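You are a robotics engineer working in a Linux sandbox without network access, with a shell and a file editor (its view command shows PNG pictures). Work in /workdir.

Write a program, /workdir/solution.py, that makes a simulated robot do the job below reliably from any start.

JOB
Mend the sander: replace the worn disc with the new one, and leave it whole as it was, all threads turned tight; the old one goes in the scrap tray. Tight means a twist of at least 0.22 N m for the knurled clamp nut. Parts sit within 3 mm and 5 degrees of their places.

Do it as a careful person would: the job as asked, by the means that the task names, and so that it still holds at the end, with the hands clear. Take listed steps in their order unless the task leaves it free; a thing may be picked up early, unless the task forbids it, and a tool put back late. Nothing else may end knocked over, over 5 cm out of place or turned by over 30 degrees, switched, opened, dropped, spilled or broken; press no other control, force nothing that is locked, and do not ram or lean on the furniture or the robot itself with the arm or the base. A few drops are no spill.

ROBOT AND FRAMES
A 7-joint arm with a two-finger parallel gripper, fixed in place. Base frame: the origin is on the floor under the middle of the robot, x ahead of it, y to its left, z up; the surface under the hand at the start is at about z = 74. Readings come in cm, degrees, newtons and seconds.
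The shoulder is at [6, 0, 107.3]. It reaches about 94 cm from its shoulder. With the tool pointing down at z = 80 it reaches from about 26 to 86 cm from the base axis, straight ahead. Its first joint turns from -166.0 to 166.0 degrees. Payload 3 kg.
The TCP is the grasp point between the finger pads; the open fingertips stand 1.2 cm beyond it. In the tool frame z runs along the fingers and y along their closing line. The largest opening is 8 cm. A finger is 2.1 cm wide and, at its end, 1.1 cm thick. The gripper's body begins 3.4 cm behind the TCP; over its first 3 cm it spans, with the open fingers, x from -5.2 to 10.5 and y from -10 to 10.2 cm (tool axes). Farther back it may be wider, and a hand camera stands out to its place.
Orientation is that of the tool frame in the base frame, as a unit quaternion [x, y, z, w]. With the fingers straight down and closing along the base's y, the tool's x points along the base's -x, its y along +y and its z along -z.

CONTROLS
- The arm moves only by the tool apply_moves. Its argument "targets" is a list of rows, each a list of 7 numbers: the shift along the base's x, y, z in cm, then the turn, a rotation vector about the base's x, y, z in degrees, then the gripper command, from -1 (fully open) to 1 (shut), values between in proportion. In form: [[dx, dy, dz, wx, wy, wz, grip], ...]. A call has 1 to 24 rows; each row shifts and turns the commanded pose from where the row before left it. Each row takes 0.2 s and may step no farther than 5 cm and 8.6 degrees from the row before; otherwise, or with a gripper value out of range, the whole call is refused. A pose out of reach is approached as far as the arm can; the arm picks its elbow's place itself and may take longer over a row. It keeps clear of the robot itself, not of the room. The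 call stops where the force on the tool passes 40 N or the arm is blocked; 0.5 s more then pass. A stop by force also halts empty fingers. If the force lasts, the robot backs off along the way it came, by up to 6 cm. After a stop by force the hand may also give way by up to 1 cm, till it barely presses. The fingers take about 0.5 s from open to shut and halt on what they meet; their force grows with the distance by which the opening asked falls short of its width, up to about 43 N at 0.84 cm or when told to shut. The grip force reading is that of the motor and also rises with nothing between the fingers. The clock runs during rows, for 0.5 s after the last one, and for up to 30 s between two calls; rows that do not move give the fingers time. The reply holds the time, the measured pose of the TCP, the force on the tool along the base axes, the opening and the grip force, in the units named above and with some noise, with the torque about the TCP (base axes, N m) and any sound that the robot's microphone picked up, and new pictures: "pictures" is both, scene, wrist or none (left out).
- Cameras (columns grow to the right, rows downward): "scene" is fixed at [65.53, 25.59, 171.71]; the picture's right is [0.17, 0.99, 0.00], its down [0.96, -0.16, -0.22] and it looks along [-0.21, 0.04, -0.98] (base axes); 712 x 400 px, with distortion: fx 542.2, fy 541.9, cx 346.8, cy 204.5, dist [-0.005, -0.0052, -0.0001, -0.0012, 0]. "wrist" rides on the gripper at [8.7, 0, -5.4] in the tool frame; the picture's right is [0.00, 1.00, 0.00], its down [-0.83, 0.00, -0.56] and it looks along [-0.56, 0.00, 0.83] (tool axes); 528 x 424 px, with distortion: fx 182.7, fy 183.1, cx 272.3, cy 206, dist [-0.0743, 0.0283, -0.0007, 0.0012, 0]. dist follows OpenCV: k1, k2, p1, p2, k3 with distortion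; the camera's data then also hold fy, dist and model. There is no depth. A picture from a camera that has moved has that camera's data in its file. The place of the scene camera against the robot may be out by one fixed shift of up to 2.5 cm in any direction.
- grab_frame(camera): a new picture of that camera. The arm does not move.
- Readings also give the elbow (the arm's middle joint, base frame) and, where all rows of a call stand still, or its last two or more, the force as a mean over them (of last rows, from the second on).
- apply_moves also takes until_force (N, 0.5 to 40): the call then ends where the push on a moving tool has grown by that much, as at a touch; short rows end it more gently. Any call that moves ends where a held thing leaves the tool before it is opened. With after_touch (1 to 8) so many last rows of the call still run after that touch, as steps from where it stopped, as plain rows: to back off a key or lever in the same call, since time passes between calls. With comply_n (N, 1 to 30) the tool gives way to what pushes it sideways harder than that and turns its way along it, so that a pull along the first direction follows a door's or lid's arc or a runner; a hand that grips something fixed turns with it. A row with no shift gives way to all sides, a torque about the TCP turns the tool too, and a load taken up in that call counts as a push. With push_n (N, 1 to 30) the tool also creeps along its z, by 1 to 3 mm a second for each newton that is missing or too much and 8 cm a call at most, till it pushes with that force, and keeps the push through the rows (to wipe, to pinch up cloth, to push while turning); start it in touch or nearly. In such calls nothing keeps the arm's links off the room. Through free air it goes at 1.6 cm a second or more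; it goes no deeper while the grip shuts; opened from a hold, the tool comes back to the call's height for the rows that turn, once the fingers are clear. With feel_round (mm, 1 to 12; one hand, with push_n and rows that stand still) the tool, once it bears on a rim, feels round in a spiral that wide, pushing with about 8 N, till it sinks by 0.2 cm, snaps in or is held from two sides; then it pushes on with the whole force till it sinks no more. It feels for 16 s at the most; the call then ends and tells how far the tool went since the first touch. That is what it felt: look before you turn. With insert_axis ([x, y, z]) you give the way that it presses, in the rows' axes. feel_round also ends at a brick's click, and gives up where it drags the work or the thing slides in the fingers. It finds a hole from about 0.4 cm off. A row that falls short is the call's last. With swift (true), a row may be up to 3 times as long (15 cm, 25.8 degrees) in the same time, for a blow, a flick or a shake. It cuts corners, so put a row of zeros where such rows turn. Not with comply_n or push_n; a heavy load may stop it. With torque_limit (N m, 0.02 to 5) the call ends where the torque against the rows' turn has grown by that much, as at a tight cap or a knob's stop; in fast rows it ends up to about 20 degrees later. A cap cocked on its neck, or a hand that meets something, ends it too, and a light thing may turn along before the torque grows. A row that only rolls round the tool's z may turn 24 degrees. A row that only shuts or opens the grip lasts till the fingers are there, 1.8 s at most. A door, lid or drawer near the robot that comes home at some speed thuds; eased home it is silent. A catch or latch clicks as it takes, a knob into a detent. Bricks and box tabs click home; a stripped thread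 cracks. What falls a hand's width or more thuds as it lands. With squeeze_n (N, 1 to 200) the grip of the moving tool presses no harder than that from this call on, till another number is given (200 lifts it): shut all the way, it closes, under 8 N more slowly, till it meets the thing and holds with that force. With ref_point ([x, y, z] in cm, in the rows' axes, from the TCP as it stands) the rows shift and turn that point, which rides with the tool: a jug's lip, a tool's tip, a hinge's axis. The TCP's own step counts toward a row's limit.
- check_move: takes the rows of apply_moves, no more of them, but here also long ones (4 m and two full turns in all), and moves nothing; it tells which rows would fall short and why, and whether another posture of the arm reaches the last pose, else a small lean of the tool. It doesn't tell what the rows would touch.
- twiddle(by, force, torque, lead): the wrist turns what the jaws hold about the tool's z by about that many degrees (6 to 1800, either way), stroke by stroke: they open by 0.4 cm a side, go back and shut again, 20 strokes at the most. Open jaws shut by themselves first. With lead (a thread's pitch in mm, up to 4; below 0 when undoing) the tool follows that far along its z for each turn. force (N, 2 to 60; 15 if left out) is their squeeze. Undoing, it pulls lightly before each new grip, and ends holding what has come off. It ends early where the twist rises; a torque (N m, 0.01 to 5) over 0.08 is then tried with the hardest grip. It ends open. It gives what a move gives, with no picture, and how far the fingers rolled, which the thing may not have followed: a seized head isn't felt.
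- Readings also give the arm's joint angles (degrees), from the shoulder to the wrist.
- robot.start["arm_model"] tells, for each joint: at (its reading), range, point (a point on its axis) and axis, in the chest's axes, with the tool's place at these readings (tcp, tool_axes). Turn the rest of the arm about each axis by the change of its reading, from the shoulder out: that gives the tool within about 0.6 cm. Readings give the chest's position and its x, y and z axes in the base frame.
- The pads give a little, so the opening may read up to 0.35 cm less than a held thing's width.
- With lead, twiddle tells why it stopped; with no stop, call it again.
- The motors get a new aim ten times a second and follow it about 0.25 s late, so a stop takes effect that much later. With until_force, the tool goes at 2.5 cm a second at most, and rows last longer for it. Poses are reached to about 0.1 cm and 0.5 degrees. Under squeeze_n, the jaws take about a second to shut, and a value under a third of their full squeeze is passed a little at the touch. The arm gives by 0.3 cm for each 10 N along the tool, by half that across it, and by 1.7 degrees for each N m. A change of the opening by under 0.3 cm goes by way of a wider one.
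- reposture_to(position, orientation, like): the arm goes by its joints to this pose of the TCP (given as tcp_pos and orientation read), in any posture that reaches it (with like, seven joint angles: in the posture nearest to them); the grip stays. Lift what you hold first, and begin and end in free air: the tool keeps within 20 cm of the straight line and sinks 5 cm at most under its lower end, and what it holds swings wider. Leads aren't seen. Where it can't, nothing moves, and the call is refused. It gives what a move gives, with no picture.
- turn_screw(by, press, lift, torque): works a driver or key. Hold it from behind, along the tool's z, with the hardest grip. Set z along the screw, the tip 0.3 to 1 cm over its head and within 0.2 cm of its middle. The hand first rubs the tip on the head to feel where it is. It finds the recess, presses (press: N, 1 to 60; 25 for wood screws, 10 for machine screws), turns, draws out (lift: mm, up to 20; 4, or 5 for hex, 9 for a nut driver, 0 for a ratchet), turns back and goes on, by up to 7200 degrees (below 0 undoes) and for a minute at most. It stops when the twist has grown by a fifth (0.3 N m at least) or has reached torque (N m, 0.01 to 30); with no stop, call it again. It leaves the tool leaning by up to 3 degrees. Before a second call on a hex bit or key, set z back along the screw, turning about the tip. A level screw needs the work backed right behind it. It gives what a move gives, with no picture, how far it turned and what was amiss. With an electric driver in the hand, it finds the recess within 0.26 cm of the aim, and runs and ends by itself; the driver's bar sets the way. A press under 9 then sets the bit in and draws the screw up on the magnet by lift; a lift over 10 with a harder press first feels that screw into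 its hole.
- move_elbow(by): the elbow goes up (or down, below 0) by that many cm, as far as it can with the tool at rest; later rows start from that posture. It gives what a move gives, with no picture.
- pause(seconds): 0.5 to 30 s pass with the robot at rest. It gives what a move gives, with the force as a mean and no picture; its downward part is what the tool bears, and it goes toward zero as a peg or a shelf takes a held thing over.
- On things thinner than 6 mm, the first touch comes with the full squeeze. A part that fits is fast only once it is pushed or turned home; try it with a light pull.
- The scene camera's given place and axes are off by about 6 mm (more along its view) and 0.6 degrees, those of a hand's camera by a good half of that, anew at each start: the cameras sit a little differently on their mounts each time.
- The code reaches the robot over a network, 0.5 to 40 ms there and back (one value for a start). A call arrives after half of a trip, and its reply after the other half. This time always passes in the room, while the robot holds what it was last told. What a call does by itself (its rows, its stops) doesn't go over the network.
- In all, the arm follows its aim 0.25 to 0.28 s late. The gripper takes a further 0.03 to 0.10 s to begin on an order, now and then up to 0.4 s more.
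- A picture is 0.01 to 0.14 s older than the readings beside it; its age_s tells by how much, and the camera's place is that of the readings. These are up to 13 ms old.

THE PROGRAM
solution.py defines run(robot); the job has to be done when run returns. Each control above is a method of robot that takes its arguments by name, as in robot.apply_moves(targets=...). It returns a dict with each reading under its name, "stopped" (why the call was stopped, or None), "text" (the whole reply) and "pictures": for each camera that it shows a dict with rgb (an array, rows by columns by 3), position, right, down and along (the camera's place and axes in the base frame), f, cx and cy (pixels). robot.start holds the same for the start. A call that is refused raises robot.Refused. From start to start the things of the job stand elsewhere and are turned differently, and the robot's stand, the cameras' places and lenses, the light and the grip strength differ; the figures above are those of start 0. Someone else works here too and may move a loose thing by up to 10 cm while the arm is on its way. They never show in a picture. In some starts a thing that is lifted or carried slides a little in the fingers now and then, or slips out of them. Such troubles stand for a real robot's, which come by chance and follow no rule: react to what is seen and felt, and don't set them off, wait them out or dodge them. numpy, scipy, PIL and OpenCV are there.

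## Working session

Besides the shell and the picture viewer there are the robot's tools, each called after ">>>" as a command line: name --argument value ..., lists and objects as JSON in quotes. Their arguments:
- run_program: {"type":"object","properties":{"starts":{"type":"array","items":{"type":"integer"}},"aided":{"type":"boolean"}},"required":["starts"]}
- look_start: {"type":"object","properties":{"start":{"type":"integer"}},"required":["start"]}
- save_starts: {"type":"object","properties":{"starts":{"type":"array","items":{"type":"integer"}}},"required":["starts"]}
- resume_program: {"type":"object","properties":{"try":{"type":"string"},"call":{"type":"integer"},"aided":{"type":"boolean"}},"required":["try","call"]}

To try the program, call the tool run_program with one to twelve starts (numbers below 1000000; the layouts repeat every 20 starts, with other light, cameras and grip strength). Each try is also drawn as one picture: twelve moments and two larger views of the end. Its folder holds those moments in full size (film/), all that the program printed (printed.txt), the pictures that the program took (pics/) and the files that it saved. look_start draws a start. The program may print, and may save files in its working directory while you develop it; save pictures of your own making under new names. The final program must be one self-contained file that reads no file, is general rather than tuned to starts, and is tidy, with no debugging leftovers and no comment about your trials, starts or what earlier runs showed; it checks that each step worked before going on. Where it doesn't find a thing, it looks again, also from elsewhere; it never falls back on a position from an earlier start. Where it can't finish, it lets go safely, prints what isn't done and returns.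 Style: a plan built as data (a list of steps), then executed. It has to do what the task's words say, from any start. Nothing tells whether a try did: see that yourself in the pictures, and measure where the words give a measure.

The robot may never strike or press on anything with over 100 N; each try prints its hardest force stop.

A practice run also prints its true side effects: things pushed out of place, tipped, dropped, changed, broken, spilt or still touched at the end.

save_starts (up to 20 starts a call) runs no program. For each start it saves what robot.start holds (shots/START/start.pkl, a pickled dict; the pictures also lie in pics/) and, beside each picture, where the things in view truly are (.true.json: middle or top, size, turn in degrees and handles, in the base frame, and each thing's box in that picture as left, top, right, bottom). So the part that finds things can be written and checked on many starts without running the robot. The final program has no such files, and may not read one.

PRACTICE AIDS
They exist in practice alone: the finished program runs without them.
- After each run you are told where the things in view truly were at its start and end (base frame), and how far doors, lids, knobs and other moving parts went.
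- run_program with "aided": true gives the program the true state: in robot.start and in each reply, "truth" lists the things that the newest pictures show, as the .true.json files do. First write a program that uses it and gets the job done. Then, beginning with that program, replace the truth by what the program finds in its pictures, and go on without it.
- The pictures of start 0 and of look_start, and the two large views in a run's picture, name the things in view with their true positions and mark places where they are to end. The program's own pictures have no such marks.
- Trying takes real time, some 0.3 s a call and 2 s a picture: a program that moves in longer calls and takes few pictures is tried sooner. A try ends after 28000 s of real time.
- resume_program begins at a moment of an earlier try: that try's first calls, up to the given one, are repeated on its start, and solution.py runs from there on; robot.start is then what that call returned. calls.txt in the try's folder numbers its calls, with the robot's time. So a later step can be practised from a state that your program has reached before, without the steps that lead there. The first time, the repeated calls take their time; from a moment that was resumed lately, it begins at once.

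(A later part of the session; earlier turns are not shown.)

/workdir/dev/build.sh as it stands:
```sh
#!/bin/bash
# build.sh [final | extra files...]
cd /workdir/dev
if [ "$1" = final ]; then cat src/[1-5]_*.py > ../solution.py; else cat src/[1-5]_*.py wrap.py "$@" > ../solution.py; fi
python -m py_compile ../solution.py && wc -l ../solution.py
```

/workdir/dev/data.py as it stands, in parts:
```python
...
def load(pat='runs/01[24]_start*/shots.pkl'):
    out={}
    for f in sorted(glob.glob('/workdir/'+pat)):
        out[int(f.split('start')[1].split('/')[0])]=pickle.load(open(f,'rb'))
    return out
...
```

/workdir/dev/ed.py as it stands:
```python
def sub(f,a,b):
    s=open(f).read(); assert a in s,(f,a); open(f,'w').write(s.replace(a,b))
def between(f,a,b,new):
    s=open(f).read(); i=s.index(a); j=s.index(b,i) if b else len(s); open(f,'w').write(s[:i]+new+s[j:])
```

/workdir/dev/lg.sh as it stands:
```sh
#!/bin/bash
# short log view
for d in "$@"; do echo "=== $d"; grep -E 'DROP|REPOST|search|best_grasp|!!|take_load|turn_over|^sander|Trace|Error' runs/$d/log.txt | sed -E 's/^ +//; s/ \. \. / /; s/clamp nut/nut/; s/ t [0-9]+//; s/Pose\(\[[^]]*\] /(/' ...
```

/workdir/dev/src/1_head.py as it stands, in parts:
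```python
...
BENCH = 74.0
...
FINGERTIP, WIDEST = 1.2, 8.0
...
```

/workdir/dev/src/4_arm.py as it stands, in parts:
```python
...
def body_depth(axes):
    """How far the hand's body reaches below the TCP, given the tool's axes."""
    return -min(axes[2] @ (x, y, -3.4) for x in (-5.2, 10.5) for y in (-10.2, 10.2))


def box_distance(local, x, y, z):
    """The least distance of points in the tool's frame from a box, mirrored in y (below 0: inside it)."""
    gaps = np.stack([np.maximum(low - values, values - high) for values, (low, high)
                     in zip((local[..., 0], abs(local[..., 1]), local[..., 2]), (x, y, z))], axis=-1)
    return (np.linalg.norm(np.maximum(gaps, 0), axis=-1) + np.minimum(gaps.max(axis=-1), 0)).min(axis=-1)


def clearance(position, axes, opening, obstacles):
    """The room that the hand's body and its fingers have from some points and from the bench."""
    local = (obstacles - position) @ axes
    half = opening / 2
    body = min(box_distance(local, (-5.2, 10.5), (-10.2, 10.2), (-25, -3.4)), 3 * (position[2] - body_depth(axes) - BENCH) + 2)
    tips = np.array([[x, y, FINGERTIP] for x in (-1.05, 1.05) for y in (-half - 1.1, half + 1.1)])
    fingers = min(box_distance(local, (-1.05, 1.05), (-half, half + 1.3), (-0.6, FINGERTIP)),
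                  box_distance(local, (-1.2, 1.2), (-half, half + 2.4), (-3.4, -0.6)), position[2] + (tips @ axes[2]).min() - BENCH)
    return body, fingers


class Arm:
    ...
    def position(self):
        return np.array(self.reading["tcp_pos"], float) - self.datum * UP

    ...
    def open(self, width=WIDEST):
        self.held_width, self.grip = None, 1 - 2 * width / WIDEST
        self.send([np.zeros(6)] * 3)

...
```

>>> run_program --starts '[62,67,68,71]' --aided true

```text
start 62: the program ran to its end; ended at 660 s after 362 calls; force stops 0; side effects: none; picture: runs/044_start62/film.png
truly, at the start (base frame, cm): new disc middle [33.9, 50.3, 75.4], turned -169.0 degrees; knurled clamp nut middle [48.8, 43.1, 87.1], turned -45.0 degrees; worn disc middle [48.8, 43.1, 84.8], turned -45.0 degrees; scrap tray top [62.2, 28.3, 74.4], turned -45.0 degrees; scrap tray middle [62.2, 28.3, 77.0], turned -45.0 degrees
truly, at the end (base frame, cm): new disc middle [48.7, 43.1, 84.8], turned -172.0 degrees; knurled clamp nut middle [48.8, 43.1, 87.1], turned 158.0 degrees; worn disc middle [62.6, 28.1, 75.8], turned -90.0 degrees; scrap tray top [62.2, 28.3, 74.4], turned -45.0 degrees; scrap tray middle [62.2, 28.3, 77.0], turned -45.0 degrees
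While trying to put the worn disc into the scrap tray: it slipped out of the fingers.
While trying to fit the new disc: it slipped out of the fingers.
Done: the new disc is on, the nut is tight and the worn disc is in the scrap tray.

start 67: the program ran to its end; ended at 649 s after 363 calls; force stops 0; side effects: none; picture: runs/044_start67/film.png
truly, at the start (base frame, cm): new disc middle [41.6, 59.5, 75.4], turned -2.0 degrees; knurled clamp nut middle [48.8, 43.1, 87.1], turned -45.0 degrees; worn disc middle [48.8, 43.1, 84.8], turned -45.0 degrees; scrap tray top [62.2, 28.3, 74.4], turned -45.0 degrees
truly, at the end (base frame, cm): new disc middle [48.8, 43.1, 84.8], turned -2.0 degrees; knurled clamp nut middle [48.8, 43.1, 87.1], turned 74.0 degrees; worn disc middle [62.6, 27.8, 75.8], turned -92.0 degrees; scrap tray top [62.2, 28.3, 74.4], turned -45.0 degrees; scrap tray middle [62.2, 28.3, 77.0], turned -45.0 degrees
While trying to fit the new disc: the new disc is not where it was.
Done: the new disc is on, the nut is tight and the worn disc is in the scrap tray.

start 68: the program ran to its end; ended at 748 s after 451 calls; force stops 0; side effects: none; picture: runs/044_start68/film.png
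truly, at the start (base frame, cm): new disc middle [34.3, 37.5, 75.4], turned 35.0 degrees; knurled clamp nut middle [48.8, 29.0, 87.1], turned -45.0 degrees; worn disc middle [48.8, 29.0, 84.8], turned -45.0 degrees; scrap tray top [62.2, 14.1, 74.4], turned -45.0 degrees
truly, at the end (base frame, cm): new disc middle [48.8, 28.9, 84.8], turned 28.0 degrees; knurled clamp nut middle [48.8, 29.0, 87.1], turned 149.0 degrees; worn disc middle [62.6, 14.3, 75.8], turned -79.0 degrees; scrap tray top [62.2, 14.1, 74.4], turned -45.0 degrees; scrap tray middle [62.2, 14.1, 77.0], turned -45.0 degrees
While trying to fit the new disc: it slipped out of the fingers.
Done: the new disc is on, the nut is tight and the worn disc is in the scrap tray.

start 71: the program ran to its end; ended at 650 s after 347 calls; force stops 0; side effects: none; picture: runs/044_start71/film.png
truly, at the start (base frame, cm): new disc middle [35.7, 51.8, 75.4], turned -40.0 degrees; knurled clamp nut middle [45.3, 32.5, 87.1], turned -45.0 degrees; worn disc middle [45.3, 32.5, 84.8], turned -45.0 degrees; scrap tray top [58.7, 17.7, 74.4], turned -45.0 degrees; scrap tray middle [58.7, 17.7, 77.0], turned -45.0 degrees
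truly, at the end (base frame, cm): new disc middle [45.3, 32.6, 84.8], turned -33.0 degrees; knurled clamp nut middle [45.3, 32.5, 87.1], turned 155.0 degrees; worn disc middle [59.1, 17.7, 75.8], turned -86.0 degrees; scrap tray top [58.7, 17.7, 74.4], turned -45.0 degrees; scrap tray middle [58.7, 17.7, 77.0], turned -45.0 degrees
While trying to fit the new disc: it slipped out of the fingers.
Done: the new disc is on, the nut is tight and the worn disc is in the scrap tray.
```

```bash
cd /workdir/runs; for s in 62 67 68; do echo "== $s"; grep -n grab 043_start$s/calls.txt | awk -F'[: ]' '{printf "%s@%s ",$2,$3}'; echo; ls 043_start$s/pics | grep png | tr '\n' ' '; echo; done; cat 043_start62/pics/$(ls 043_start62/pics | grep json | tail -1)
```

```text
== 62
1@0.0 3@3.3 5@6.5 7@9.8 9@13.0 11@16.1 101@212.8 103@213.8 111@226.0 120@247.6 122@249.6 124@251.6 126@253.5 128@255.5 130@257.4 132@259.4 135@268.8 137@270.4 146@284.3 148@286.2 150@288.2 152@290.2 154@292.1 156@294.1 158@296.1 160@299.9 162@301.8 164@303.8 166@305.8 168@307.7 170@309.7 172@311.7 174@319.9 176@321.5 190@355.6 192@359.0 194@360.6 385@663.3 
000_scene.png 000_wrist.png 001_scene.png 003_wrist.png 006_wrist.png 008_wrist.png 011_wrist.png 013_wrist.png 128_wrist.png 130_wrist.png 139_wrist.png 150_wrist.png 152_wrist.png 154_wrist.png 156_wrist.png 158_wrist.png 160_wrist.png 162_wrist.png 166_wrist.png 168_wrist.png 178_wrist.png 180_wrist.png 182_wrist.png 184_wrist.png 186_wrist.png 188_wrist.png 190_wrist.png 193_wrist.png 195_wrist.png 197_wrist.png 199_wrist.png 201_wrist.png 203_wrist.png 205_wrist.png 208_wrist.png 210_wrist.png 225_wrist.png 228_wrist.png 230_wrist.png 432_wrist.png 
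== 67
1@0.0 3@3.4 5@6.6 7@9.7 9@12.9 11@16.1 104@220.6 106@221.6 114@234.2 123@255.9 125@257.9 127@259.9 129@261.9 131@263.9 133@265.9 135@267.8 137@274.5 139@276.1 161@311.4 163@317.4 165@319.0 174@331.9 176@333.9 178@335.9 180@337.8 182@339.8 184@341.9 186@343.9 188@353.9 190@355.9 192@357.9 194@359.8 196@361.8 198@363.8 200@365.8 202@376.9 204@378.6 379@670.5 
000_scene.png 000_wrist.png 001_scene.png 003_wrist.png 006_wrist.png 008_wrist.png 011_wrist.png 013_wrist.png 132_wrist.png 134_wrist.png 143_wrist.png 154_wrist.png 156_wrist.png 158_wrist.png 160_wrist.png 162_wrist.png 164_wrist.png 166_wrist.png 169_wrist.png 171_wrist.png 195_wrist.png 197_wrist.png 199_wrist.png 209_wrist.png 211_wrist.png 213_wrist.png 215_wrist.png 217_wrist.png 220_wrist.png 222_wrist.png 224_wrist.png 226_wrist.png 228_wrist.png 230_wrist.png 233_wrist.png 235_wrist.png 237_wrist.png 239_wrist.png 241_wrist.png 427_wrist.png 
== 68
1@0.0 3@2.2 5@5.4 7@8.6 9@11.8 11@14.9 112@229.7 114@230.7 126@247.5 135@269.6 137@271.6 139@273.6 141@275.5 143@277.5 145@279.5 147@281.5 150@290.6 152@292.2 165@310.9 167@312.9 169@314.9 171@316.9 173@318.8 175@320.8 177@322.8 179@326.9 181@328.9 183@330.9 185@332.9 187@334.9 189@336.9 191@338.9 193@343.8 195@345.4 213@375.5 215@380.4 217@382.0 378@665.0 
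000_scene.png 000_wrist.png 001_scene.png 003_wrist.png 006_wrist.png 008_wrist.png 011_wrist.png 013_wrist.png 141_wrist.png 143_wrist.png 157_wrist.png 167_wrist.png 169_wrist.png 171_wrist.png 174_wrist.png 176_wrist.png 178_wrist.png 180_wrist.png 184_wrist.png 186_wrist.png 200_wrist.png 202_wrist.png 204_wrist.png 206_wrist.png 208_wrist.png 210_wrist.png 212_wrist.png 215_wrist.png 217_wrist.png 219_wrist.png 221_wrist.png 223_wrist.png 225_wrist.png 227_wrist.png 229_wrist.png 232_wrist.png 251_wrist.png 253_wrist.png 255_wrist.png 427_wrist.png 
{"position": [38.62, 32.76, 109.32], "right": [-0.7103, 0.7039, -0.0062], "down": [0.5787, 0.589, 0.564], "along": [0.4006, 0.397, -0.8258], "f": 182.7, "cx": 272.3, "cy": 206.0, "fy": 183.1, "dist": [-0.0743, 0.0283, -0.0007, 0.0012, 0], "model": "radial", "age_s": 0.031}
```

```bash
cd /workdir; dev/lg.sh 044_start62 044_start68 044_start71; awk 'NR>1{d=$2-p; printf "%s:%.1f ",$1,d} {p=$2}' runs/043_start71/calls.txt | fold -w 200
```

```text
=== 044_start62
sander Fixture(centre=array([48.78, 43.16,  0.  ]), heading=np.float64(316.0)) tray Fixture(centre=array([62.6 , 28.35, 74.  ]), heading=np.float64(13
take_load nut (tilt 0 az 0) #93 w 3.25 f 39 TRUE [48.8, 43.1, 88.5] tilt 0
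best_grasp worn disc #102 -> ([48.78 43.16 86.15],(90.25,0.00,0),7.00,4.40,0.00)
take_load worn disc (tilt 0 az 0) #111 w 4.17 f 38 TRUE [48.8, 43.1, 84.8] tilt 0
carry_to [62.6  28.35 74.  ] (44.12,0.00,0.00) #111 !! it slipped out of the fingers
search [48.76 43.1  89.01] 18 #129 -> (0.88,(tilt 1 az 122)) centre [48.8  43.21 84.85] TRUE [48.8, 43.2, 84.8] tilt 0
best_grasp worn disc #129 -> ([48.78 43.16 86.2 ],(90.25,0.00,0),7.00,4.40,0.00)
take_load worn disc (tilt 0 az 0) #137 w 4.18 f 39 TRUE [48.8, 43.1, 84.8] tilt 0
search [62.63 28.14 74.98] 18 #162 -> (0.75,(tilt 4 az 93)) centre [62.65 28.42 75.52] TRUE [62.6, 28.1, 75.8] tilt 0
best_grasp new disc #162 -> ([34.09 50.35 76.75],(15.84,0.00,0),7.00,4.40,0.00)
take_load new disc (tilt 0 az 0) #173 w 4.30 f 39 TRUE [33.9, 50.3, 75.4] tilt 0
carry_to [48.78 43.16  0.  ] (15.98,0.00,0.00) #173 !! it slipped out of the fingers
search [34.13 50.37 79.72] 18 #191 -> (0.91,(tilt 2 az 98)) centre [34.03 50.35 75.34] TRUE [34.0, 50.2, 75.4] tilt 0
best_grasp new disc #191 -> ([34.03 50.32 76.75],(15.88,0.00,0),7.00,4.40,0.00)
take_load new disc (tilt 0 az 0) #200 w 4.26 f 39 TRUE [34.0, 50.2, 75.4] tilt 1
best_grasp nut #210 -> ([48.88 63.14 75.6 ],(100.82,0.00,0),5.60,3.30,45.00)
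take_load nut (tilt 0 az 0) #222 w 3.32 f 39 TRUE [48.9, 63.2, 74.9] tilt 0
=== 044_start68
sander Fixture(centre=array([48.77, 29.  ,  0.  ]), heading=np.float64(314.0)) tray Fixture(centre=array([62.64, 14.16, 74.  ]), heading=np.float64(13
take_load nut (tilt 0 az 0) #103 w 3.33 f 33 TRUE [48.7, 28.9, 88.5] tilt 2
best_grasp worn disc #111 -> ([48.77 29.   86.15],(79.14,0.00,0),7.00,4.40,0.00)
take_load worn disc (tilt 0 az 0) #121 w 4.31 f 33 TRUE [48.8, 29.0, 84.8] tilt 0
search [62.57 14.25 74.98] 18 #146 -> (0.66,(tilt 175 az -92)) centre [62.59 14.41 73.95] TRUE [62.6, 14.3, 75.8] tilt 0
best_grasp new disc #146 -> ([34.27 37.5  76.75],(7.99,0.00,0),7.00,4.40,0.00)
take_load new disc (tilt 0 az 0) #155 w 4.31 f 33 TRUE [34.3, 37.5, 75.4] tilt 0
carry_to [48.77 29.    0.  ] (8.02,0.00,0.00) #155 !! it slipped out of the fingers
search [34.41 37.6  79.68] 18 #173 -> (0.94,(tilt 1 az 12)) centre [34.51 37.32 75.37] TRUE [34.4, 37.2, 75.4] tilt 0
best_grasp new disc #173 -> ([34.49 37.32 76.75],(7.64,0.00,0),7.00,4.40,0.00)
take_load new disc (tilt 0 az 0) #182 w 4.30 f 34 TRUE [34.4, 37.3, 75.4] tilt 1
best_grasp nut #196 -> ([60.64 47.06 75.6 ],(85.74,0.00,0),5.60,3.30,45.00)
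take_load nut (tilt 0 az 0) #204 w 3.25 f 33 TRUE [60.8, 47.0, 74.9] tilt 0
=== 044_start71
sander Fixture(centre=array([45.25, 32.53,  0.  ]), heading=np.float64(314.0)) tray Fixture(centre=array([59.07, 17.54, 74.  ]), heading=np.float64(13
take_load nut (tilt 0 az 0) #93 w 3.25 f 43 TRUE [45.2, 32.6, 88.6] tilt 0
best_grasp worn disc #102 -> ([45.25 32.53 86.15],(84.67,0.00,0),7.00,4.40,0.00)
take_load worn disc (tilt 0 az 0) #111 w 4.25 f 43 TRUE [45.2, 32.5, 84.8] tilt 0
search [59.13 17.69 74.98] 18 #136 -> (0.73,(tilt 5 az 83)) centre [59.17 17.86 75.61] TRUE [59.1, 17.7, 75.8] tilt 0
best_grasp new disc #136 -> ([35.75 52.03 76.75],(105.25,0.00,0),7.00,4.40,0.00)
take_load new disc (tilt 0 az 0) #148 w 4.29 f 43 TRUE [35.7, 51.8, 75.4] tilt 0
carry_to [45.25 32.53  0.  ] (105.11,0.00,0.00) #148 !! it slipped out of the fingers
search [35.57 51.65 91.97] 18 #167 -> (0.96,(tilt 2 az -136)) centre [35.74 51.72 75.39] TRUE [35.7, 51.8, 75.4] tilt 0
search [35.76 51.75 74.56] 18 #181 -> (0.93,(tilt 1 az 84)) centre [35.8  51.83 75.34] TRUE [35.7, 51.8, 75.4] tilt 0
best_grasp new disc #181 -> ([35.8  51.82 76.75],(105.12,0.00,0),7.00,4.40,0.00)
take_load new disc (tilt 0 az 0) #192 w 4.20 f 43 TRUE [35.8, 51.8, 75.4] tilt 0
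best_grasp nut #203 -> ([57.43 50.75 75.6 ],(89.63,0.00,0),5.60,3.30,45.00)
take_load nut (tilt 0 az 0) #211 w 3.29 f 43 TRUE [57.5, 50.8, 74.9] tilt 0
2:2.8 3:0.0 4:3.2 5:0.0 6:3.2 7:0.0 8:3.2 9:0.0 10:3.2 11:0.1 12:1.1 13:1.2 14:5.1 15:1.0 16:1.7 17:4.0 18:1.3 19:1.2 20:1.3 21:1.4 22:3.2 23:1.1 24:1.4 25:1.3 26:2.6 27:0.9 28:1.0 29:1.5 30:4.8 31:1.
0 32:1.3 33:1.0 34:1.5 35:1.2 36:1.3 37:2.6 38:1.3 39:1.4 40:5.3 41:1.4 42:2.6 43:1.1 44:1.3 45:5.4 46:1.4 47:2.5 48:1.1 49:1.4 50:5.3 51:1.4 52:2.5 53:1.3 54:1.3 55:5.4 56:1.3 57:2.6 58:1.2 59:1.3 60
:5.4 61:1.1 62:1.4 63:2.6 64:1.0 65:1.4 66:5.3 67:1.2 68:1.3 69:2.6 70:1.2 71:1.3 72:5.4 73:1.1 74:1.2 75:1.3 76:2.6 77:1.2 78:1.3 79:5.4 80:1.4 81:2.5 82:1.2 83:1.3 84:5.4 85:1.2 86:1.3 87:2.6 88:1.1
 89:1.3 90:5.4 91:1.4 92:2.5 93:1.3 94:1.3 95:5.4 96:1.4 97:2.5 98:1.8 99:4.8 100:1.0 101:2.5 102:1.8 103:5.3 104:1.3 105:2.4 106:2.0 107:3.5 108:0.0 109:1.0 110:0.1 111:0.9 112:2.8 113:1.2 114:1.1 11
5:1.2 116:1.1 117:1.2 118:1.3 119:2.4 120:1.1 121:2.7 122:0.1 123:1.0 124:1.6 125:5.3 126:4.5 127:1.4 128:2.4 129:1.7 130:3.8 131:0.0 132:2.0 133:0.0 134:2.0 135:0.0 136:2.0 137:0.0 138:2.0 139:0.0 14
0:2.0 141:0.0 142:2.0 143:0.1 144:6.4 145:0.0 146:1.6 147:0.0 148:1.0 149:2.8 150:1.1 151:1.4 152:2.4 153:1.7 154:2.8 155:1.1 156:1.2 157:1.1 158:1.2 159:1.1 160:5.4 161:1.8 162:1.4 163:2.4 164:1.1 16
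5:0.0 166:4.1 167:0.1 168:1.5 169:0.1 170:1.0 171:2.8 172:1.1 173:1.4 174:2.3 175:1.8 176:2.9 177:1.0 178:3.8 179:3.7 180:1.5 181:1.3 182:2.2 183:0.9 184:1.0 185:0.9 186:3.3 187:1.0 188:1.5 189:5.4 19
0:1.6 191:1.3 192:5.4 193:1.3 194:5.4 195:1.3 196:5.4 197:1.4 198:5.3 199:1.4 200:6.1 201:2.1 202:5.4 203:1.3 204:5.4 205:1.3 206:5.4 207:1.3 208:6.2 209:1.9 210:5.4 211:1.1 212:1.4 213:5.3 214:1.4 21
5:5.3 216:1.2 217:1.2 218:1.3 219:5.4 220:1.3 221:5.4 222:1.1 223:1.4 224:5.3 225:1.4 226:5.4 227:1.1 228:1.4 229:5.3 230:2.2 231:5.4 232:1.4 233:5.3 234:1.8 235:5.3 236:1.2 237:1.3 238:2.0 239:1.7 24
0:2.4 241:0.9 242:1.0 243:1.5 244:4.8 245:1.0 246:0.7 247:0.8 248:0.8 249:0.7 250:1.4 251:2.5 252:1.4 253:1.1 254:1.8 255:0.9 256:1.0 257:1.0 258:0.9 259:1.0 260:0.9 261:0.8 262:0.7 263:0.8 264:0.7 26
5:1.0 266:0.7 267:0.8 268:0.7 269:0.8 270:0.9 271:0.8 272:0.8 273:0.7 274:0.8 275:0.9 276:0.8 277:0.7 278:0.8 279:0.7 280:1.0 281:0.8 282:0.7 283:0.8 284:0.7 285:1.0 286:0.7 287:0.8 288:0.7 289:0.8 29
0:0.9 291:0.8 292:0.7 293:0.8 294:0.7 295:1.0 296:0.8 297:0.7 298:0.8 299:0.7 300:1.0 301:0.9 302:1.0 303:0.9 304:1.0 305:0.9 306:1.0 307:1.0 308:0.9 309:0.8 310:0.7 311:0.8 312:0.7 313:1.0 314:0.7 31
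5:0.8 316:0.7 317:0.8 318:0.9 319:0.8 320:0.8 321:0.7 322:0.8 323:0.9 324:0.8 325:0.7 326:0.8 327:0.7 328:1.0 329:0.8 330:0.7 331:0.8 332:0.7 333:1.0 334:0.7 335:0.8 336:0.7 337:0.8 338:1.3 339:2.4 34
0:0.9 341:3.8 342:0.0 
```

```bash
cd /workdir/runs; python - <<'EOF'
from PIL import Image, ImageDraw
rows=[('043_start62',[166,168,208,210]),('043_start67',[197,199,239,241]),('043_start68',[184,186,229,232])]
W,H=528,424
im=Image.new('RGB',(W*4,H*3))
for r,(d,ns) in enumerate(rows):
    for c,n in enumerate(ns):
        p=Image.open(f'{d}/pics/{n:03d}_wrist.png').convert('RGB'); ImageDraw.Draw(p).text((5,5),f'{d} {n}',fill='yellow'); im.paste(p,(c*W,r*H))
im.resize((1584,954)).save('/workdir/dev/m043.png')
import json
for d,ns in rows:
    print(d,[json.load(open(f'{d}/pics/{n:03d}_wrist.json'))['position'] for n in ns])
EOF
for s in 62:135:147 67:163:175 68:150:166; do IFS=: read a b c <<<$s; sed -n "${b},${c}p" 043_start$a/calls.txt | tr '\n' ';'; echo; done
```

```text
043_start62 [[25.87, 48.05, 98.71], [25.7, 48.04, 88.18], [40.3, 49.29, 98.59], [40.33, 49.4, 88.09]]
043_start67 [[55.65, 64.38, 98.62], [55.63, 64.51, 87.04], [65.39, 60.97, 98.46], [65.2, 60.94, 87.04]]
043_start68 [[25.78, 36.19, 98.49], [25.63, 36.5, 88.35], [33.65, 45.98, 98.47], [33.58, 45.84, 88.13]]
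135 268.8 s grab_frame;136 270.3 s apply_moves;137 270.4 s grab_frame;138 271.4 s apply_moves;139 274.1 s apply_moves;140 275.2 s apply_moves;141 276.8 s apply_moves;142 278.1 s apply_moves;143 280.4 s apply_moves;144 282.3 s apply_moves;145 284.2 s apply_moves;146 284.3 s grab_frame;147 286.2 s apply_moves;
163 317.4 s grab_frame;164 318.9 s apply_moves;165 319.0 s grab_frame;166 320.0 s apply_moves;167 322.7 s apply_moves;168 323.8 s apply_moves;169 325.4 s apply_moves;170 326.7 s apply_moves;171 329.0 s apply_moves;172 331.0 s apply_moves;173 331.9 s apply_moves;174 331.9 s grab_frame;175 333.9 s apply_moves;
150 290.6 s grab_frame;151 292.2 s apply_moves;152 292.2 s grab_frame;153 293.2 s apply_moves;154 296.0 s apply_moves;155 297.1 s apply_moves;156 298.2 s apply_moves;157 299.4 s apply_moves;158 300.5 s apply_moves;159 301.8 s apply_moves;160 303.3 s apply_moves;161 304.6 s apply_moves;162 307.0 s apply_moves;163 308.9 s apply_moves;164 310.9 s apply_moves;165 310.9 s grab_frame;166 312.9 s apply_moves;
```

View /workdir/dev/m043.png

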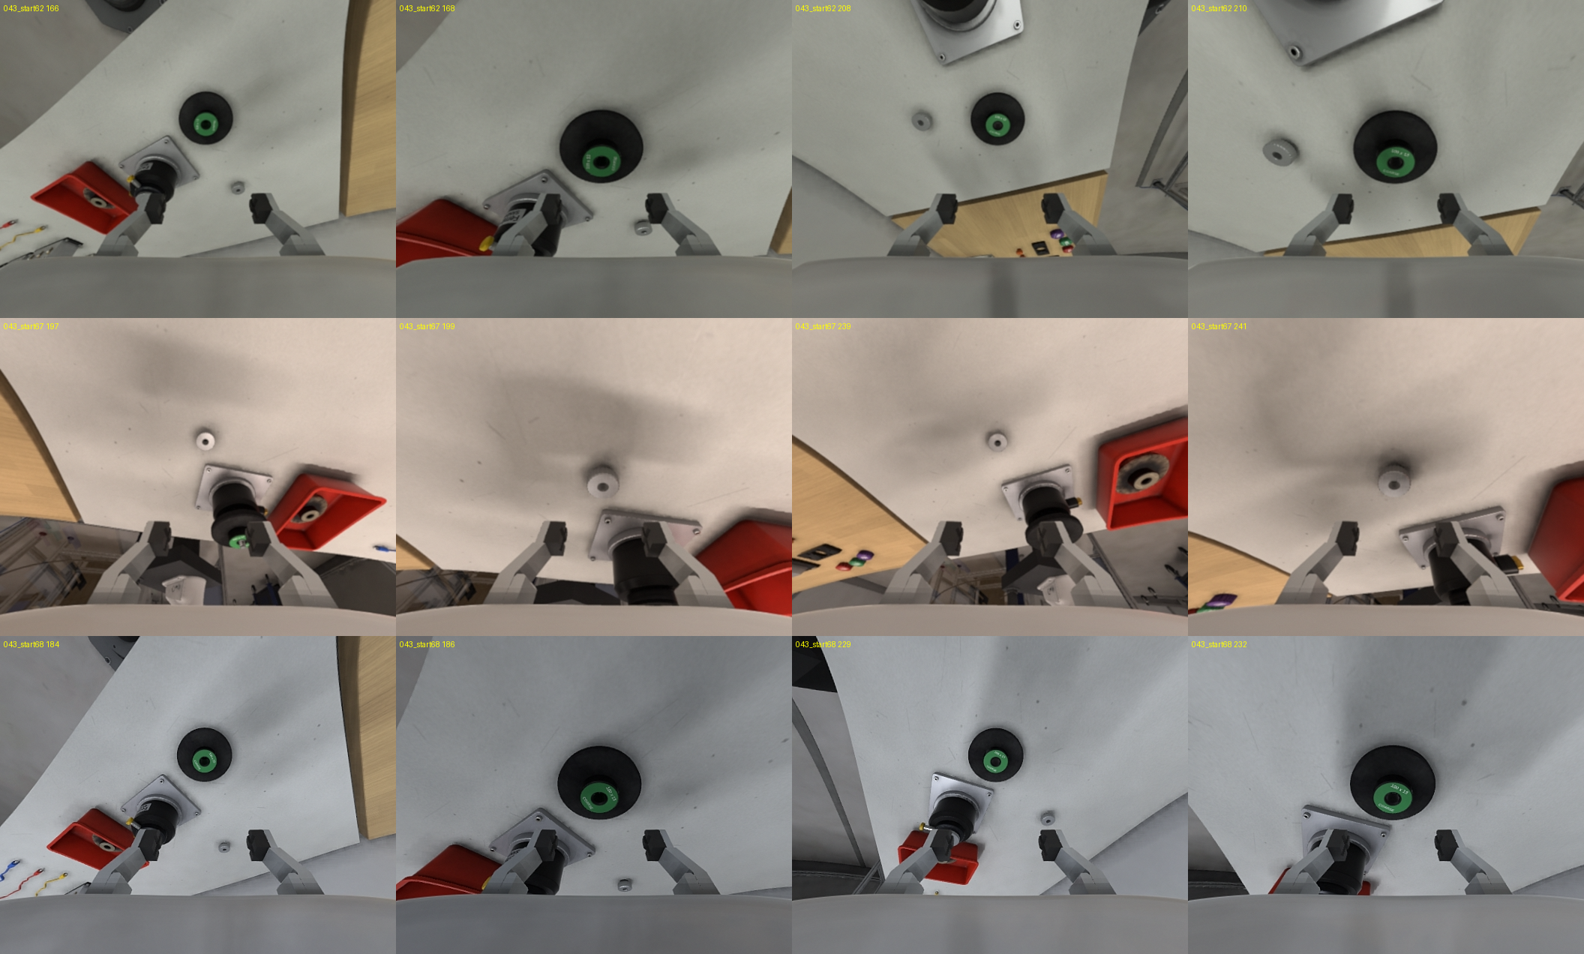

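```bash
cd /workdir; cat > solution.py <<'EOF'
def run(robot):
    print(robot.start["text"][:700])
EOF
```

```text
(no output)
```

>>> resume_program --try "043_start71" --call 37

```text
start 71: the program ran to its end; ended at 63 s after 0 calls; force stops 0; side effects: head nut is still touched; picture: runs/045_start71/film.png
truly, at the start (base frame, cm): new disc middle [35.7, 51.8, 75.4], turned -40.0 degrees; knurled clamp nut middle [45.3, 32.5, 87.1], turned -45.0 degrees; worn disc middle [45.3, 32.5, 84.8], turned -45.0 degrees; scrap tray top [58.7, 17.7, 74.4], turned -45.0 degrees; scrap tray middle [58.7, 17.7, 77.0], turned -45.0 degrees
truly, at the end (base frame, cm): new disc middle [35.7, 51.8, 75.4], turned -40.0 degrees; knurled clamp nut middle [45.3, 32.5, 87.2], turned 134.0 degrees; worn disc middle [45.3, 32.5, 84.8], turned -45.0 degrees; scrap tray top [58.7, 17.7, 74.4], turned -45.0 degrees; scrap tray middle [58.7, 17.7, 77.0], turned -45.0 degrees
clock: 62.7
tcp_pos: [45.2, 32.52, 87.86]
orientation: [0.999, -0.044, -0.002, -0.001]
force: [-3.3, -0.6, 4.2]
ft_torque: [0.19, -0.02, 0.0]
grip_width: 3.28
grasp_force: 42.9
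joint angles: [8.1, 13.9, 30.6, 135.4, -12.6, 33.3, -126.4]
elbow: [19.46, 6.13, 136.17]
joints allow a turn about the tool's z of: [260.0, -110.0]
chest position: [0.0, -0.03, 107.31]
chest axes: [[1.0, 0.0, 0.0001], [0.0, 1.0, 0.0001], [-0.0001, -0.0001, 1.0]]
```

>>> resume_program --try "043_start71" --call 200

```text
start 71: the program ran to its end; ended at 399 s after 0 calls; force stops 0; side effects: head disc new is still touched; picture: runs/046_start71/film.png
truly, at the start (base frame, cm): new disc middle [35.7, 51.8, 75.4], turned -40.0 degrees; knurled clamp nut middle [45.3, 32.5, 87.1], turned -45.0 degrees; worn disc middle [45.3, 32.5, 84.8], turned -45.0 degrees; scrap tray top [58.7, 17.7, 74.4], turned -45.0 degrees; scrap tray middle [58.7, 17.7, 77.0], turned -45.0 degrees
truly, at the end (base frame, cm): new disc middle [45.1, 32.5, 87.6], turned 140.0 degrees; knurled clamp nut middle [57.2, 50.5, 74.9], turned -55.0 degrees; worn disc middle [45.3, 32.6, 84.8], turned -47.0 degrees; scrap tray top [58.7, 17.7, 74.4], turned -45.0 degrees; scrap tray middle [58.7, 17.7, 77.0], turned -45.0 degrees
clock: 398.6
tcp_pos: [45.12, 32.49, 89.19]
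orientation: [0.045, 0.999, -0.001, 0.002]
force: [0.0, 0.5, 0.4]
ft_torque: [0.0, 0.02, 0.01]
grip_width: 4.29
grasp_force: 42.8
joint angles: [34.5, 10.0, 5.1, 135.8, -2.0, 34.1, 46.4]
elbow: [16.46, 8.23, 136.87]
joints allow a turn about the tool's z of: [70.0, -290.0]
chest position: [0.01, -0.02, 107.31]
chest axes: [[1.0, 0.0, 0.0], [0.0, 1.0, 0.0], [0.0, 0.0, 1.0]]
```

>>> resume_program --try "043_start71" --call 201

```text
start 71: the program ran to its end; ended at 400 s after 0 calls; force stops 0; side effects: none; picture: runs/047_start71/film.png
truly, at the start (base frame, cm): new disc middle [35.7, 51.8, 75.4], turned -40.0 degrees; knurled clamp nut middle [45.3, 32.5, 87.1], turned -45.0 degrees; worn disc middle [45.3, 32.5, 84.8], turned -45.0 degrees; scrap tray top [58.7, 17.7, 74.4], turned -45.0 degrees; scrap tray middle [58.7, 17.7, 77.0], turned -45.0 degrees
truly, at the end (base frame, cm): new disc middle [45.1, 32.5, 87.6], turned 140.0 degrees; knurled clamp nut middle [57.2, 50.5, 74.9], turned -55.0 degrees; worn disc middle [45.3, 32.6, 84.8], turned -47.0 degrees; scrap tray top [58.7, 17.7, 74.4], turned -45.0 degrees; scrap tray middle [58.7, 17.7, 77.0], turned -45.0 degrees
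clock: 400.0
tcp_pos: [45.21, 32.47, 89.19]
orientation: [0.045, 0.999, -0.001, 0.002]
force: [0.1, 0.5, 0.4]
mean force: [-0.07, 0.1, 0.07]
ft_torque: [0.01, -0.01, -0.05]
grip_width: 5.57
grasp_force: 0.1
joint angles: [34.5, 10.1, 5.1, 135.7, -2.0, 34.1, 46.3]
elbow: [16.63, 8.15, 137.35]
joints allow a turn about the tool's z of: [70.0, -290.0]
chest position: [0.01, -0.02, 107.31]
chest axes: [[1.0, 0.0, 0.0], [0.0, 1.0, 0.0], [0.0, 0.0, 1.0]]
```

>>> resume_program --try "043_start71" --call 341

```text
start 71: the program ran to its end; ended at 614 s after 0 calls; force stops 0; side effects: none; picture: runs/048_start71/film.png
truly, at the start (base frame, cm): new disc middle [35.7, 51.8, 75.4], turned -40.0 degrees; knurled clamp nut middle [45.3, 32.5, 87.1], turned -45.0 degrees; worn disc middle [45.3, 32.5, 84.8], turned -45.0 degrees; scrap tray top [58.7, 17.7, 74.4], turned -45.0 degrees; scrap tray middle [58.7, 17.7, 77.0], turned -45.0 degrees
truly, at the end (base frame, cm): new disc middle [45.2, 32.7, 87.6], turned 148.0 degrees; knurled clamp nut middle [57.2, 50.5, 74.9], turned -55.0 degrees; scrap tray top [58.7, 17.7, 74.4], turned -45.0 degrees; scrap tray middle [58.7, 17.7, 77.0], turned -45.0 degrees
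clock: 614.0
tcp_pos: [40.56, 28.76, 104.86]
orientation: [0.752, 0.659, -0.006, 0.002]
force: [0.0, 0.4, 0.3]
ft_torque: [0.0, 0.0, 0.01]
grip_width: 5.61
grasp_force: 0.0
joint angles: [-18.3, -26.3, 54.6, 137.4, 23.8, 61.5, 118.7]
elbow: [-1.44, 9.33, 137.67]
joints allow a turn about the tool's z of: [20.0, -340.0]
chest position: [0.01, -0.02, 107.31]
chest axes: [[1.0, 0.0, 0.0], [0.0, 1.0, 0.0], [0.0, 0.0, 1.0]]
```

```bash
cd /workdir; cp dev/final_043.py solution.py; cat runs/*/log.txt | grep -E '^ *#[0-9]+ t' | sed -E 's/.* T -?[0-9.]+ //' | sed -E 's/[0-9.]+/N/g' | sort | uniq -c | sort -rn | head -20
```

```text
   1289 stopped in row N: the force on the tool changed by []
    530 stopped in row N: the force on the tool changed b []
     53 stopped in row N: the torque grew by the amount as []
     28 stopped in row N: the held thing left the tool; th []
     15 stopped in row N: it sank and bears again, or is h []
     15  ['heard: thud']
     11 stopped in row N: the force on the tool passed its []
      5 stopped in row N: the torque grew by the amount a []
      3 stopped in row N: the held thing left the tool; t []
      2 stopped in row N: the held thing left the tool; t ['heard: thud']
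      2  ['heard: thud, thud']
      1 stopped in row N: the held thing left the tool; th ['heard: thud']
```

```bash
cd /workdir; for f in $(grep -l "passed its" runs/*/log.txt); do echo "=== $f"; grep -B3 -A2 "passed its" $f | cut -c1-190; done
```

```text
=== runs/026_start37/log.txt
== measure the sander #3
touch_nut #11 t 16 -> 88.01
  #14 t 22.9 [38.21, 32.55, 89.21] w 0.0 F [0.4, 0.1, 0.1] T 0.02 stopped in row 22: the force on the tool changed b []
#19 t 32.0 [38.18, 32.51, 87.72] w 3.26 F [-0.1, 0.1, 1.0] T -0.02 stopped in row 1: the force on the tool passed its []
== find the scrap tray and the new disc #23
fit_tray 1 [38.18 32.54  0.  ] -> (array([51.72, 17.53, 74.  ]), np.float64(134.6))
=== runs/026_start41/log.txt
  best_grasp new disc #147 t 307 -> ([32.28 48.77 76.75],(106.68,0.00,0),7.00,4.40,0.00)
  confirm . . #149 t 310 -> Pose([32.33 48.87 74.  ] tilt 0 az 0) centre [32.33 48.87 75.4 ] TRUE [32.3, 48.9, 75.4] tilt 0
  confirm . . #151 t 311 -> Pose([32.33 48.85 74.  ] tilt 0 az 0) centre [32.33 48.85 75.4 ] TRUE [32.3, 48.9, 75.4] tilt 0
  #155 t 316.9 [32.29, 48.97, 76.7] w 4.3 F [0.2, -0.4, 0.6] T 0.02 stopped in row 1: the force on the tool passed its []
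  take_load new disc Pose([32.27 49.   74.  ] tilt 0 az 0) #155 t 317 w 4.30 f 31 TRUE [32.3, 48.9, 75.4] tilt 0
carry_to [52.31 46.68  0.  ] (106.58,0.00,0.00) #155 t 317 !! it slipped out of the fingers
--
  best_grasp new disc #175 t 355 -> ([42.46 50.86 77.53],(-41.03,-8.00,-8),7.00,4.40,1.67)
  confirm . . #178 t 368 -> Pose([42.69 50.23 74.84] tilt 12 az 102) centre [42.62 50.51 76.21] TRUE [42.4, 50.5, 76.3] tilt 12
  confirm . . #180 t 369 -> Pose([42.55 50.32 74.84] tilt 12 az 102) centre [42.49 50.6  76.21] TRUE [42.4, 50.5, 76.3] tilt 12
  #188 t 379.4 [42.49, 50.88, 77.65] w 4.64 F [0.0, 0.2, 0.5] T -0.01 stopped in row 1: the force on the tool passed its []
  take_load new disc Pose([42.55 50.32 74.84] tilt 12 az 102) #188 t 379 w 4.64 f 0 TRUE [42.6, 50.6, 76.3] tilt 12
free_spot #188 t 379 -> ([32.28 48.72 74.  ],-33.34)
--
  best_grasp new disc #201 t 401 -> ([42.14 51.83 77.45],(-30.20,0.00,0),7.00,4.40,14.28)
  confirm . . #204 t 413 -> Pose([42.2  51.3  74.75] tilt 11 az 96) centre [42.18 51.56 76.12] TRUE [42.1, 51.5, 76.2] tilt 10
  confirm . . #206 t 414 -> Pose([42.16 51.26 74.75] tilt 11 az 96) centre [42.14 51.52 76.12] TRUE [42.1, 51.5, 76.2] tilt 10
  #214 t 424.1 [42.13, 51.87, 77.55] w 4.92 F [0.0, 0.1, 2.0] T 0.03 stopped in row 1: the force on the tool passed its []
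make_safe #214 t 424
pick_up new disc #217 t 429
=== runs/033_start49/log.txt
touch [29.58 40.01 78.  ] w 7.98 F [-0.2, -0.5, -0.4] disc [29.2, 38.8, 75.4] 180
tipped [28.86 37.71 76.99] w 7.98 F [-0.6, -0.3, 0.1] disc [28.7, 37.5, 76.2] 152
closed [28.94 37.69 77.33] w 6.89 F [-0.7, 0.0, 11.2] disc [28.7, 37.2, 76.4] 148
#270 t 428.2 [28.92, 37.66, 78.08] w 5.86 F [-0.7, 0.2, 4.0] T -0.02 stopped in row 4: the force on the tool passed its []
rise [28.92 37.66 78.08] w 5.86 F [-0.7, 0.2, 4.0] disc [28.5, 36.5, 76.2] 150
rise [28.95 37.62 79.05] w 4.06 F [0.4, -0.5, 0.8] disc [28.0, 35.6, 76.2] 153
=== runs/033_start52/log.txt
  best_grasp new disc #48 t 80 -> ([36.12 38.14 77.27],(-33.67,-8.00,-8),7.00,4.40,3.44)
  confirm . . #51 t 93 -> Pose([36.38 37.61 74.55] tilt 9 az 103) centre [36.33 37.81 75.93] TRUE [36.0, 38.0, 76.2] tilt 10
  confirm . . #53 t 95 -> Pose([36.3  37.67 74.55] tilt 9 az 103) centre [36.25 37.87 75.93] TRUE [36.0, 38.0, 76.2] tilt 10
  #56 t 99.5 [36.16, 38.09, 77.5] w 6.99 F [-0.7, 1.0, 1.0] T 0.0 stopped in row 3: the force on the tool passed its []
  #61 t 104.8 [36.23, 38.22, 77.4] w 5.5 F [0.6, 1.8, 1.4] T -0.01 stopped in row 1: the force on the tool passed its []
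  take_load new disc Pose([36.3  37.67 74.55] tilt 9 az 103) #62 t 106 w 4.20 f 35 TRUE [36.0, 38.1, 76.2] tilt 10
carry_to [43.47 33.5   0.  ] (-33.63,0.00,0.00) #62 t 106
--
  best_grasp new disc #147 t 241 -> ([35.04 37.98 77.23],(-22.77,-8.00,-8),7.00,4.40,3.39)
  confirm . . #149 t 247 -> Pose([35.4  37.56 74.5 ] tilt 8 az 105) centre [35.34 37.75 75.89] TRUE [35.0, 37.9, 76.2] tilt 10
  confirm . . #151 t 248 -> Pose([35.3  37.56 74.5 ] tilt 8 az 105) centre [35.24 37.75 75.89] TRUE [35.0, 37.9, 76.2] tilt 10
  #159 t 258.5 [35.13, 38.01, 77.33] w 4.31 F [-1.1, -0.9, 4.3] T 0.04 stopped in row 1: the force on the tool passed its []
  take_load new disc Pose([35.3  37.56 74.5 ] tilt 8 az 105) #160 t 260 w 4.34 f 35 TRUE [35.1, 37.9, 76.2] tilt 10
carry_to [43.47 33.5   0.  ] (-22.60,0.00,0.00) #160 t 260
=== runs/034_start52/log.txt
  best_grasp new disc #99 t 170 -> ([48.49 43.05 77.32],(230.56,-16.00,-8),7.00,4.40,7.57)
  confirm . . #101 t 177 -> Pose([47.88 42.6  74.6 ] tilt 9 az 19) centre [48.09 42.67 75.98] TRUE [48.3, 43.1, 76.2] tilt 10
  confirm . . #103 t 178 -> Pose([47.96 42.76 74.6 ] tilt 9 az 19) centre [48.17 42.83 75.98] TRUE [48.3, 43.1, 76.2] tilt 10
  #111 t 188.3 [48.45, 42.94, 77.54] w 5.67 F [0.5, -0.9, 3.5] T 0.0 stopped in row 1: the force on the tool passed its []
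  take_load new disc Pose([47.96 42.76 74.6 ] tilt 9 az 19) #112 t 190 w 4.29 f 35 TRUE [48.4, 43.0, 76.2] tilt 10
carry_to [47.69 38.5   0.  ] (230.54,0.00,0.00) #112 t 190
=== runs/035_start57/log.txt
== measure the sander #3
touch_nut #11 t 16 -> 88.00
  #14 t 23.8 [38.08, 32.57, 89.2] w 0.0 F [-0.1, -0.7, -0.2] T 0.01 stopped in row 22: the force on the tool changed b []
#24 t 40.9 [38.12, 32.52, 87.72] w 3.25 F [0.4, 0.5, -0.6] T 0.03 stopped in row 1: the force on the tool passed its []
== find the scrap tray and the new disc #26
fit_tray 1 [38.17 32.52  0.  ] -> (array([51.86, 17.58, 74.  ]), np.float64(133.8))
=== runs/042_start47/log.txt
  best_grasp clamp nut #250 t 477 -> ([58.09 46.83 76.05],(216.96,-8.00,8),5.60,3.30,206.98)
  confirm . . #252 t 504 -> Pose([57.89 46.78 75.8 ] tilt 180 az 10) centre [57.89 46.78 74.9 ] TRUE [57.9, 46.9, 74.9] tilt 180
  confirm . . #254 t 506 -> Pose([57.94 46.88 75.8 ] tilt 180 az 10) centre [57.94 46.88 74.9 ] TRUE [57.9, 46.9, 74.9] tilt 180
  #260 t 514.5 [58.07, 47.05, 76.68] w 2.01 F [-0.4, -0.3, 0.4] T 0.0 stopped in row 1: the force on the tool passed its []
make_safe #261 t 516
pick_up clamp nut #265 t 522 !! the fingers did not close on it squarely
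```

```bash
cd /workdir/dev/src; python - <<'EOF'
exec(open('../ed.py').read())
sub('4_arm.py','''    body = min(box_distance(local, (-5.2, 10.5), (-10.2, 10.2), (-25, -3.4)), 3 * (position[2] - body_depth(axes) - BENCH) + 2)
    tips = np.array([[x, y, FINGERTIP] for x in (-1.05, 1.05) for y in (-half - 1.1, half + 1.1)])
    fingers = min(box_distance(local, (-1.05, 1.05), (-half, half + 1.3), (-0.6, FINGERTIP)),
                  box_distance(local, (-1.2, 1.2), (-half, half + 2.4), (-3.4, -0.6)), position[2] + (tips @ axes[2]).min() - BENCH)
''','''    body = min(box_distance(local, (-5.2, 10.5), (-10.2, 10.2), (-25, -3.4)),
               3 * (position[2] - body_depth(axes) - BENCH) + 2)
    tips = np.array([[x, y, FINGERTIP] for x in (-1.05, 1.05) for y in (-half - 1.1, half + 1.1)])
    fingers = min(box_distance(local, (-1.05, 1.05), (-half, half + 1.3), (-0.6, FINGERTIP)),
                  box_distance(local, (-1.2, 1.2), (-half, half + 2.4), (-3.4, -0.6)),
                  position[2] + (tips @ axes[2]).min() - BENCH)
''')
EOF
cd /workdir; dev/build.sh; df -h /workdir | tail -1; du -sh runs
```

```text
1376 ../solution.py
/dev/vda        252G  3.5G   78G   5% /
2.1G	runs
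```

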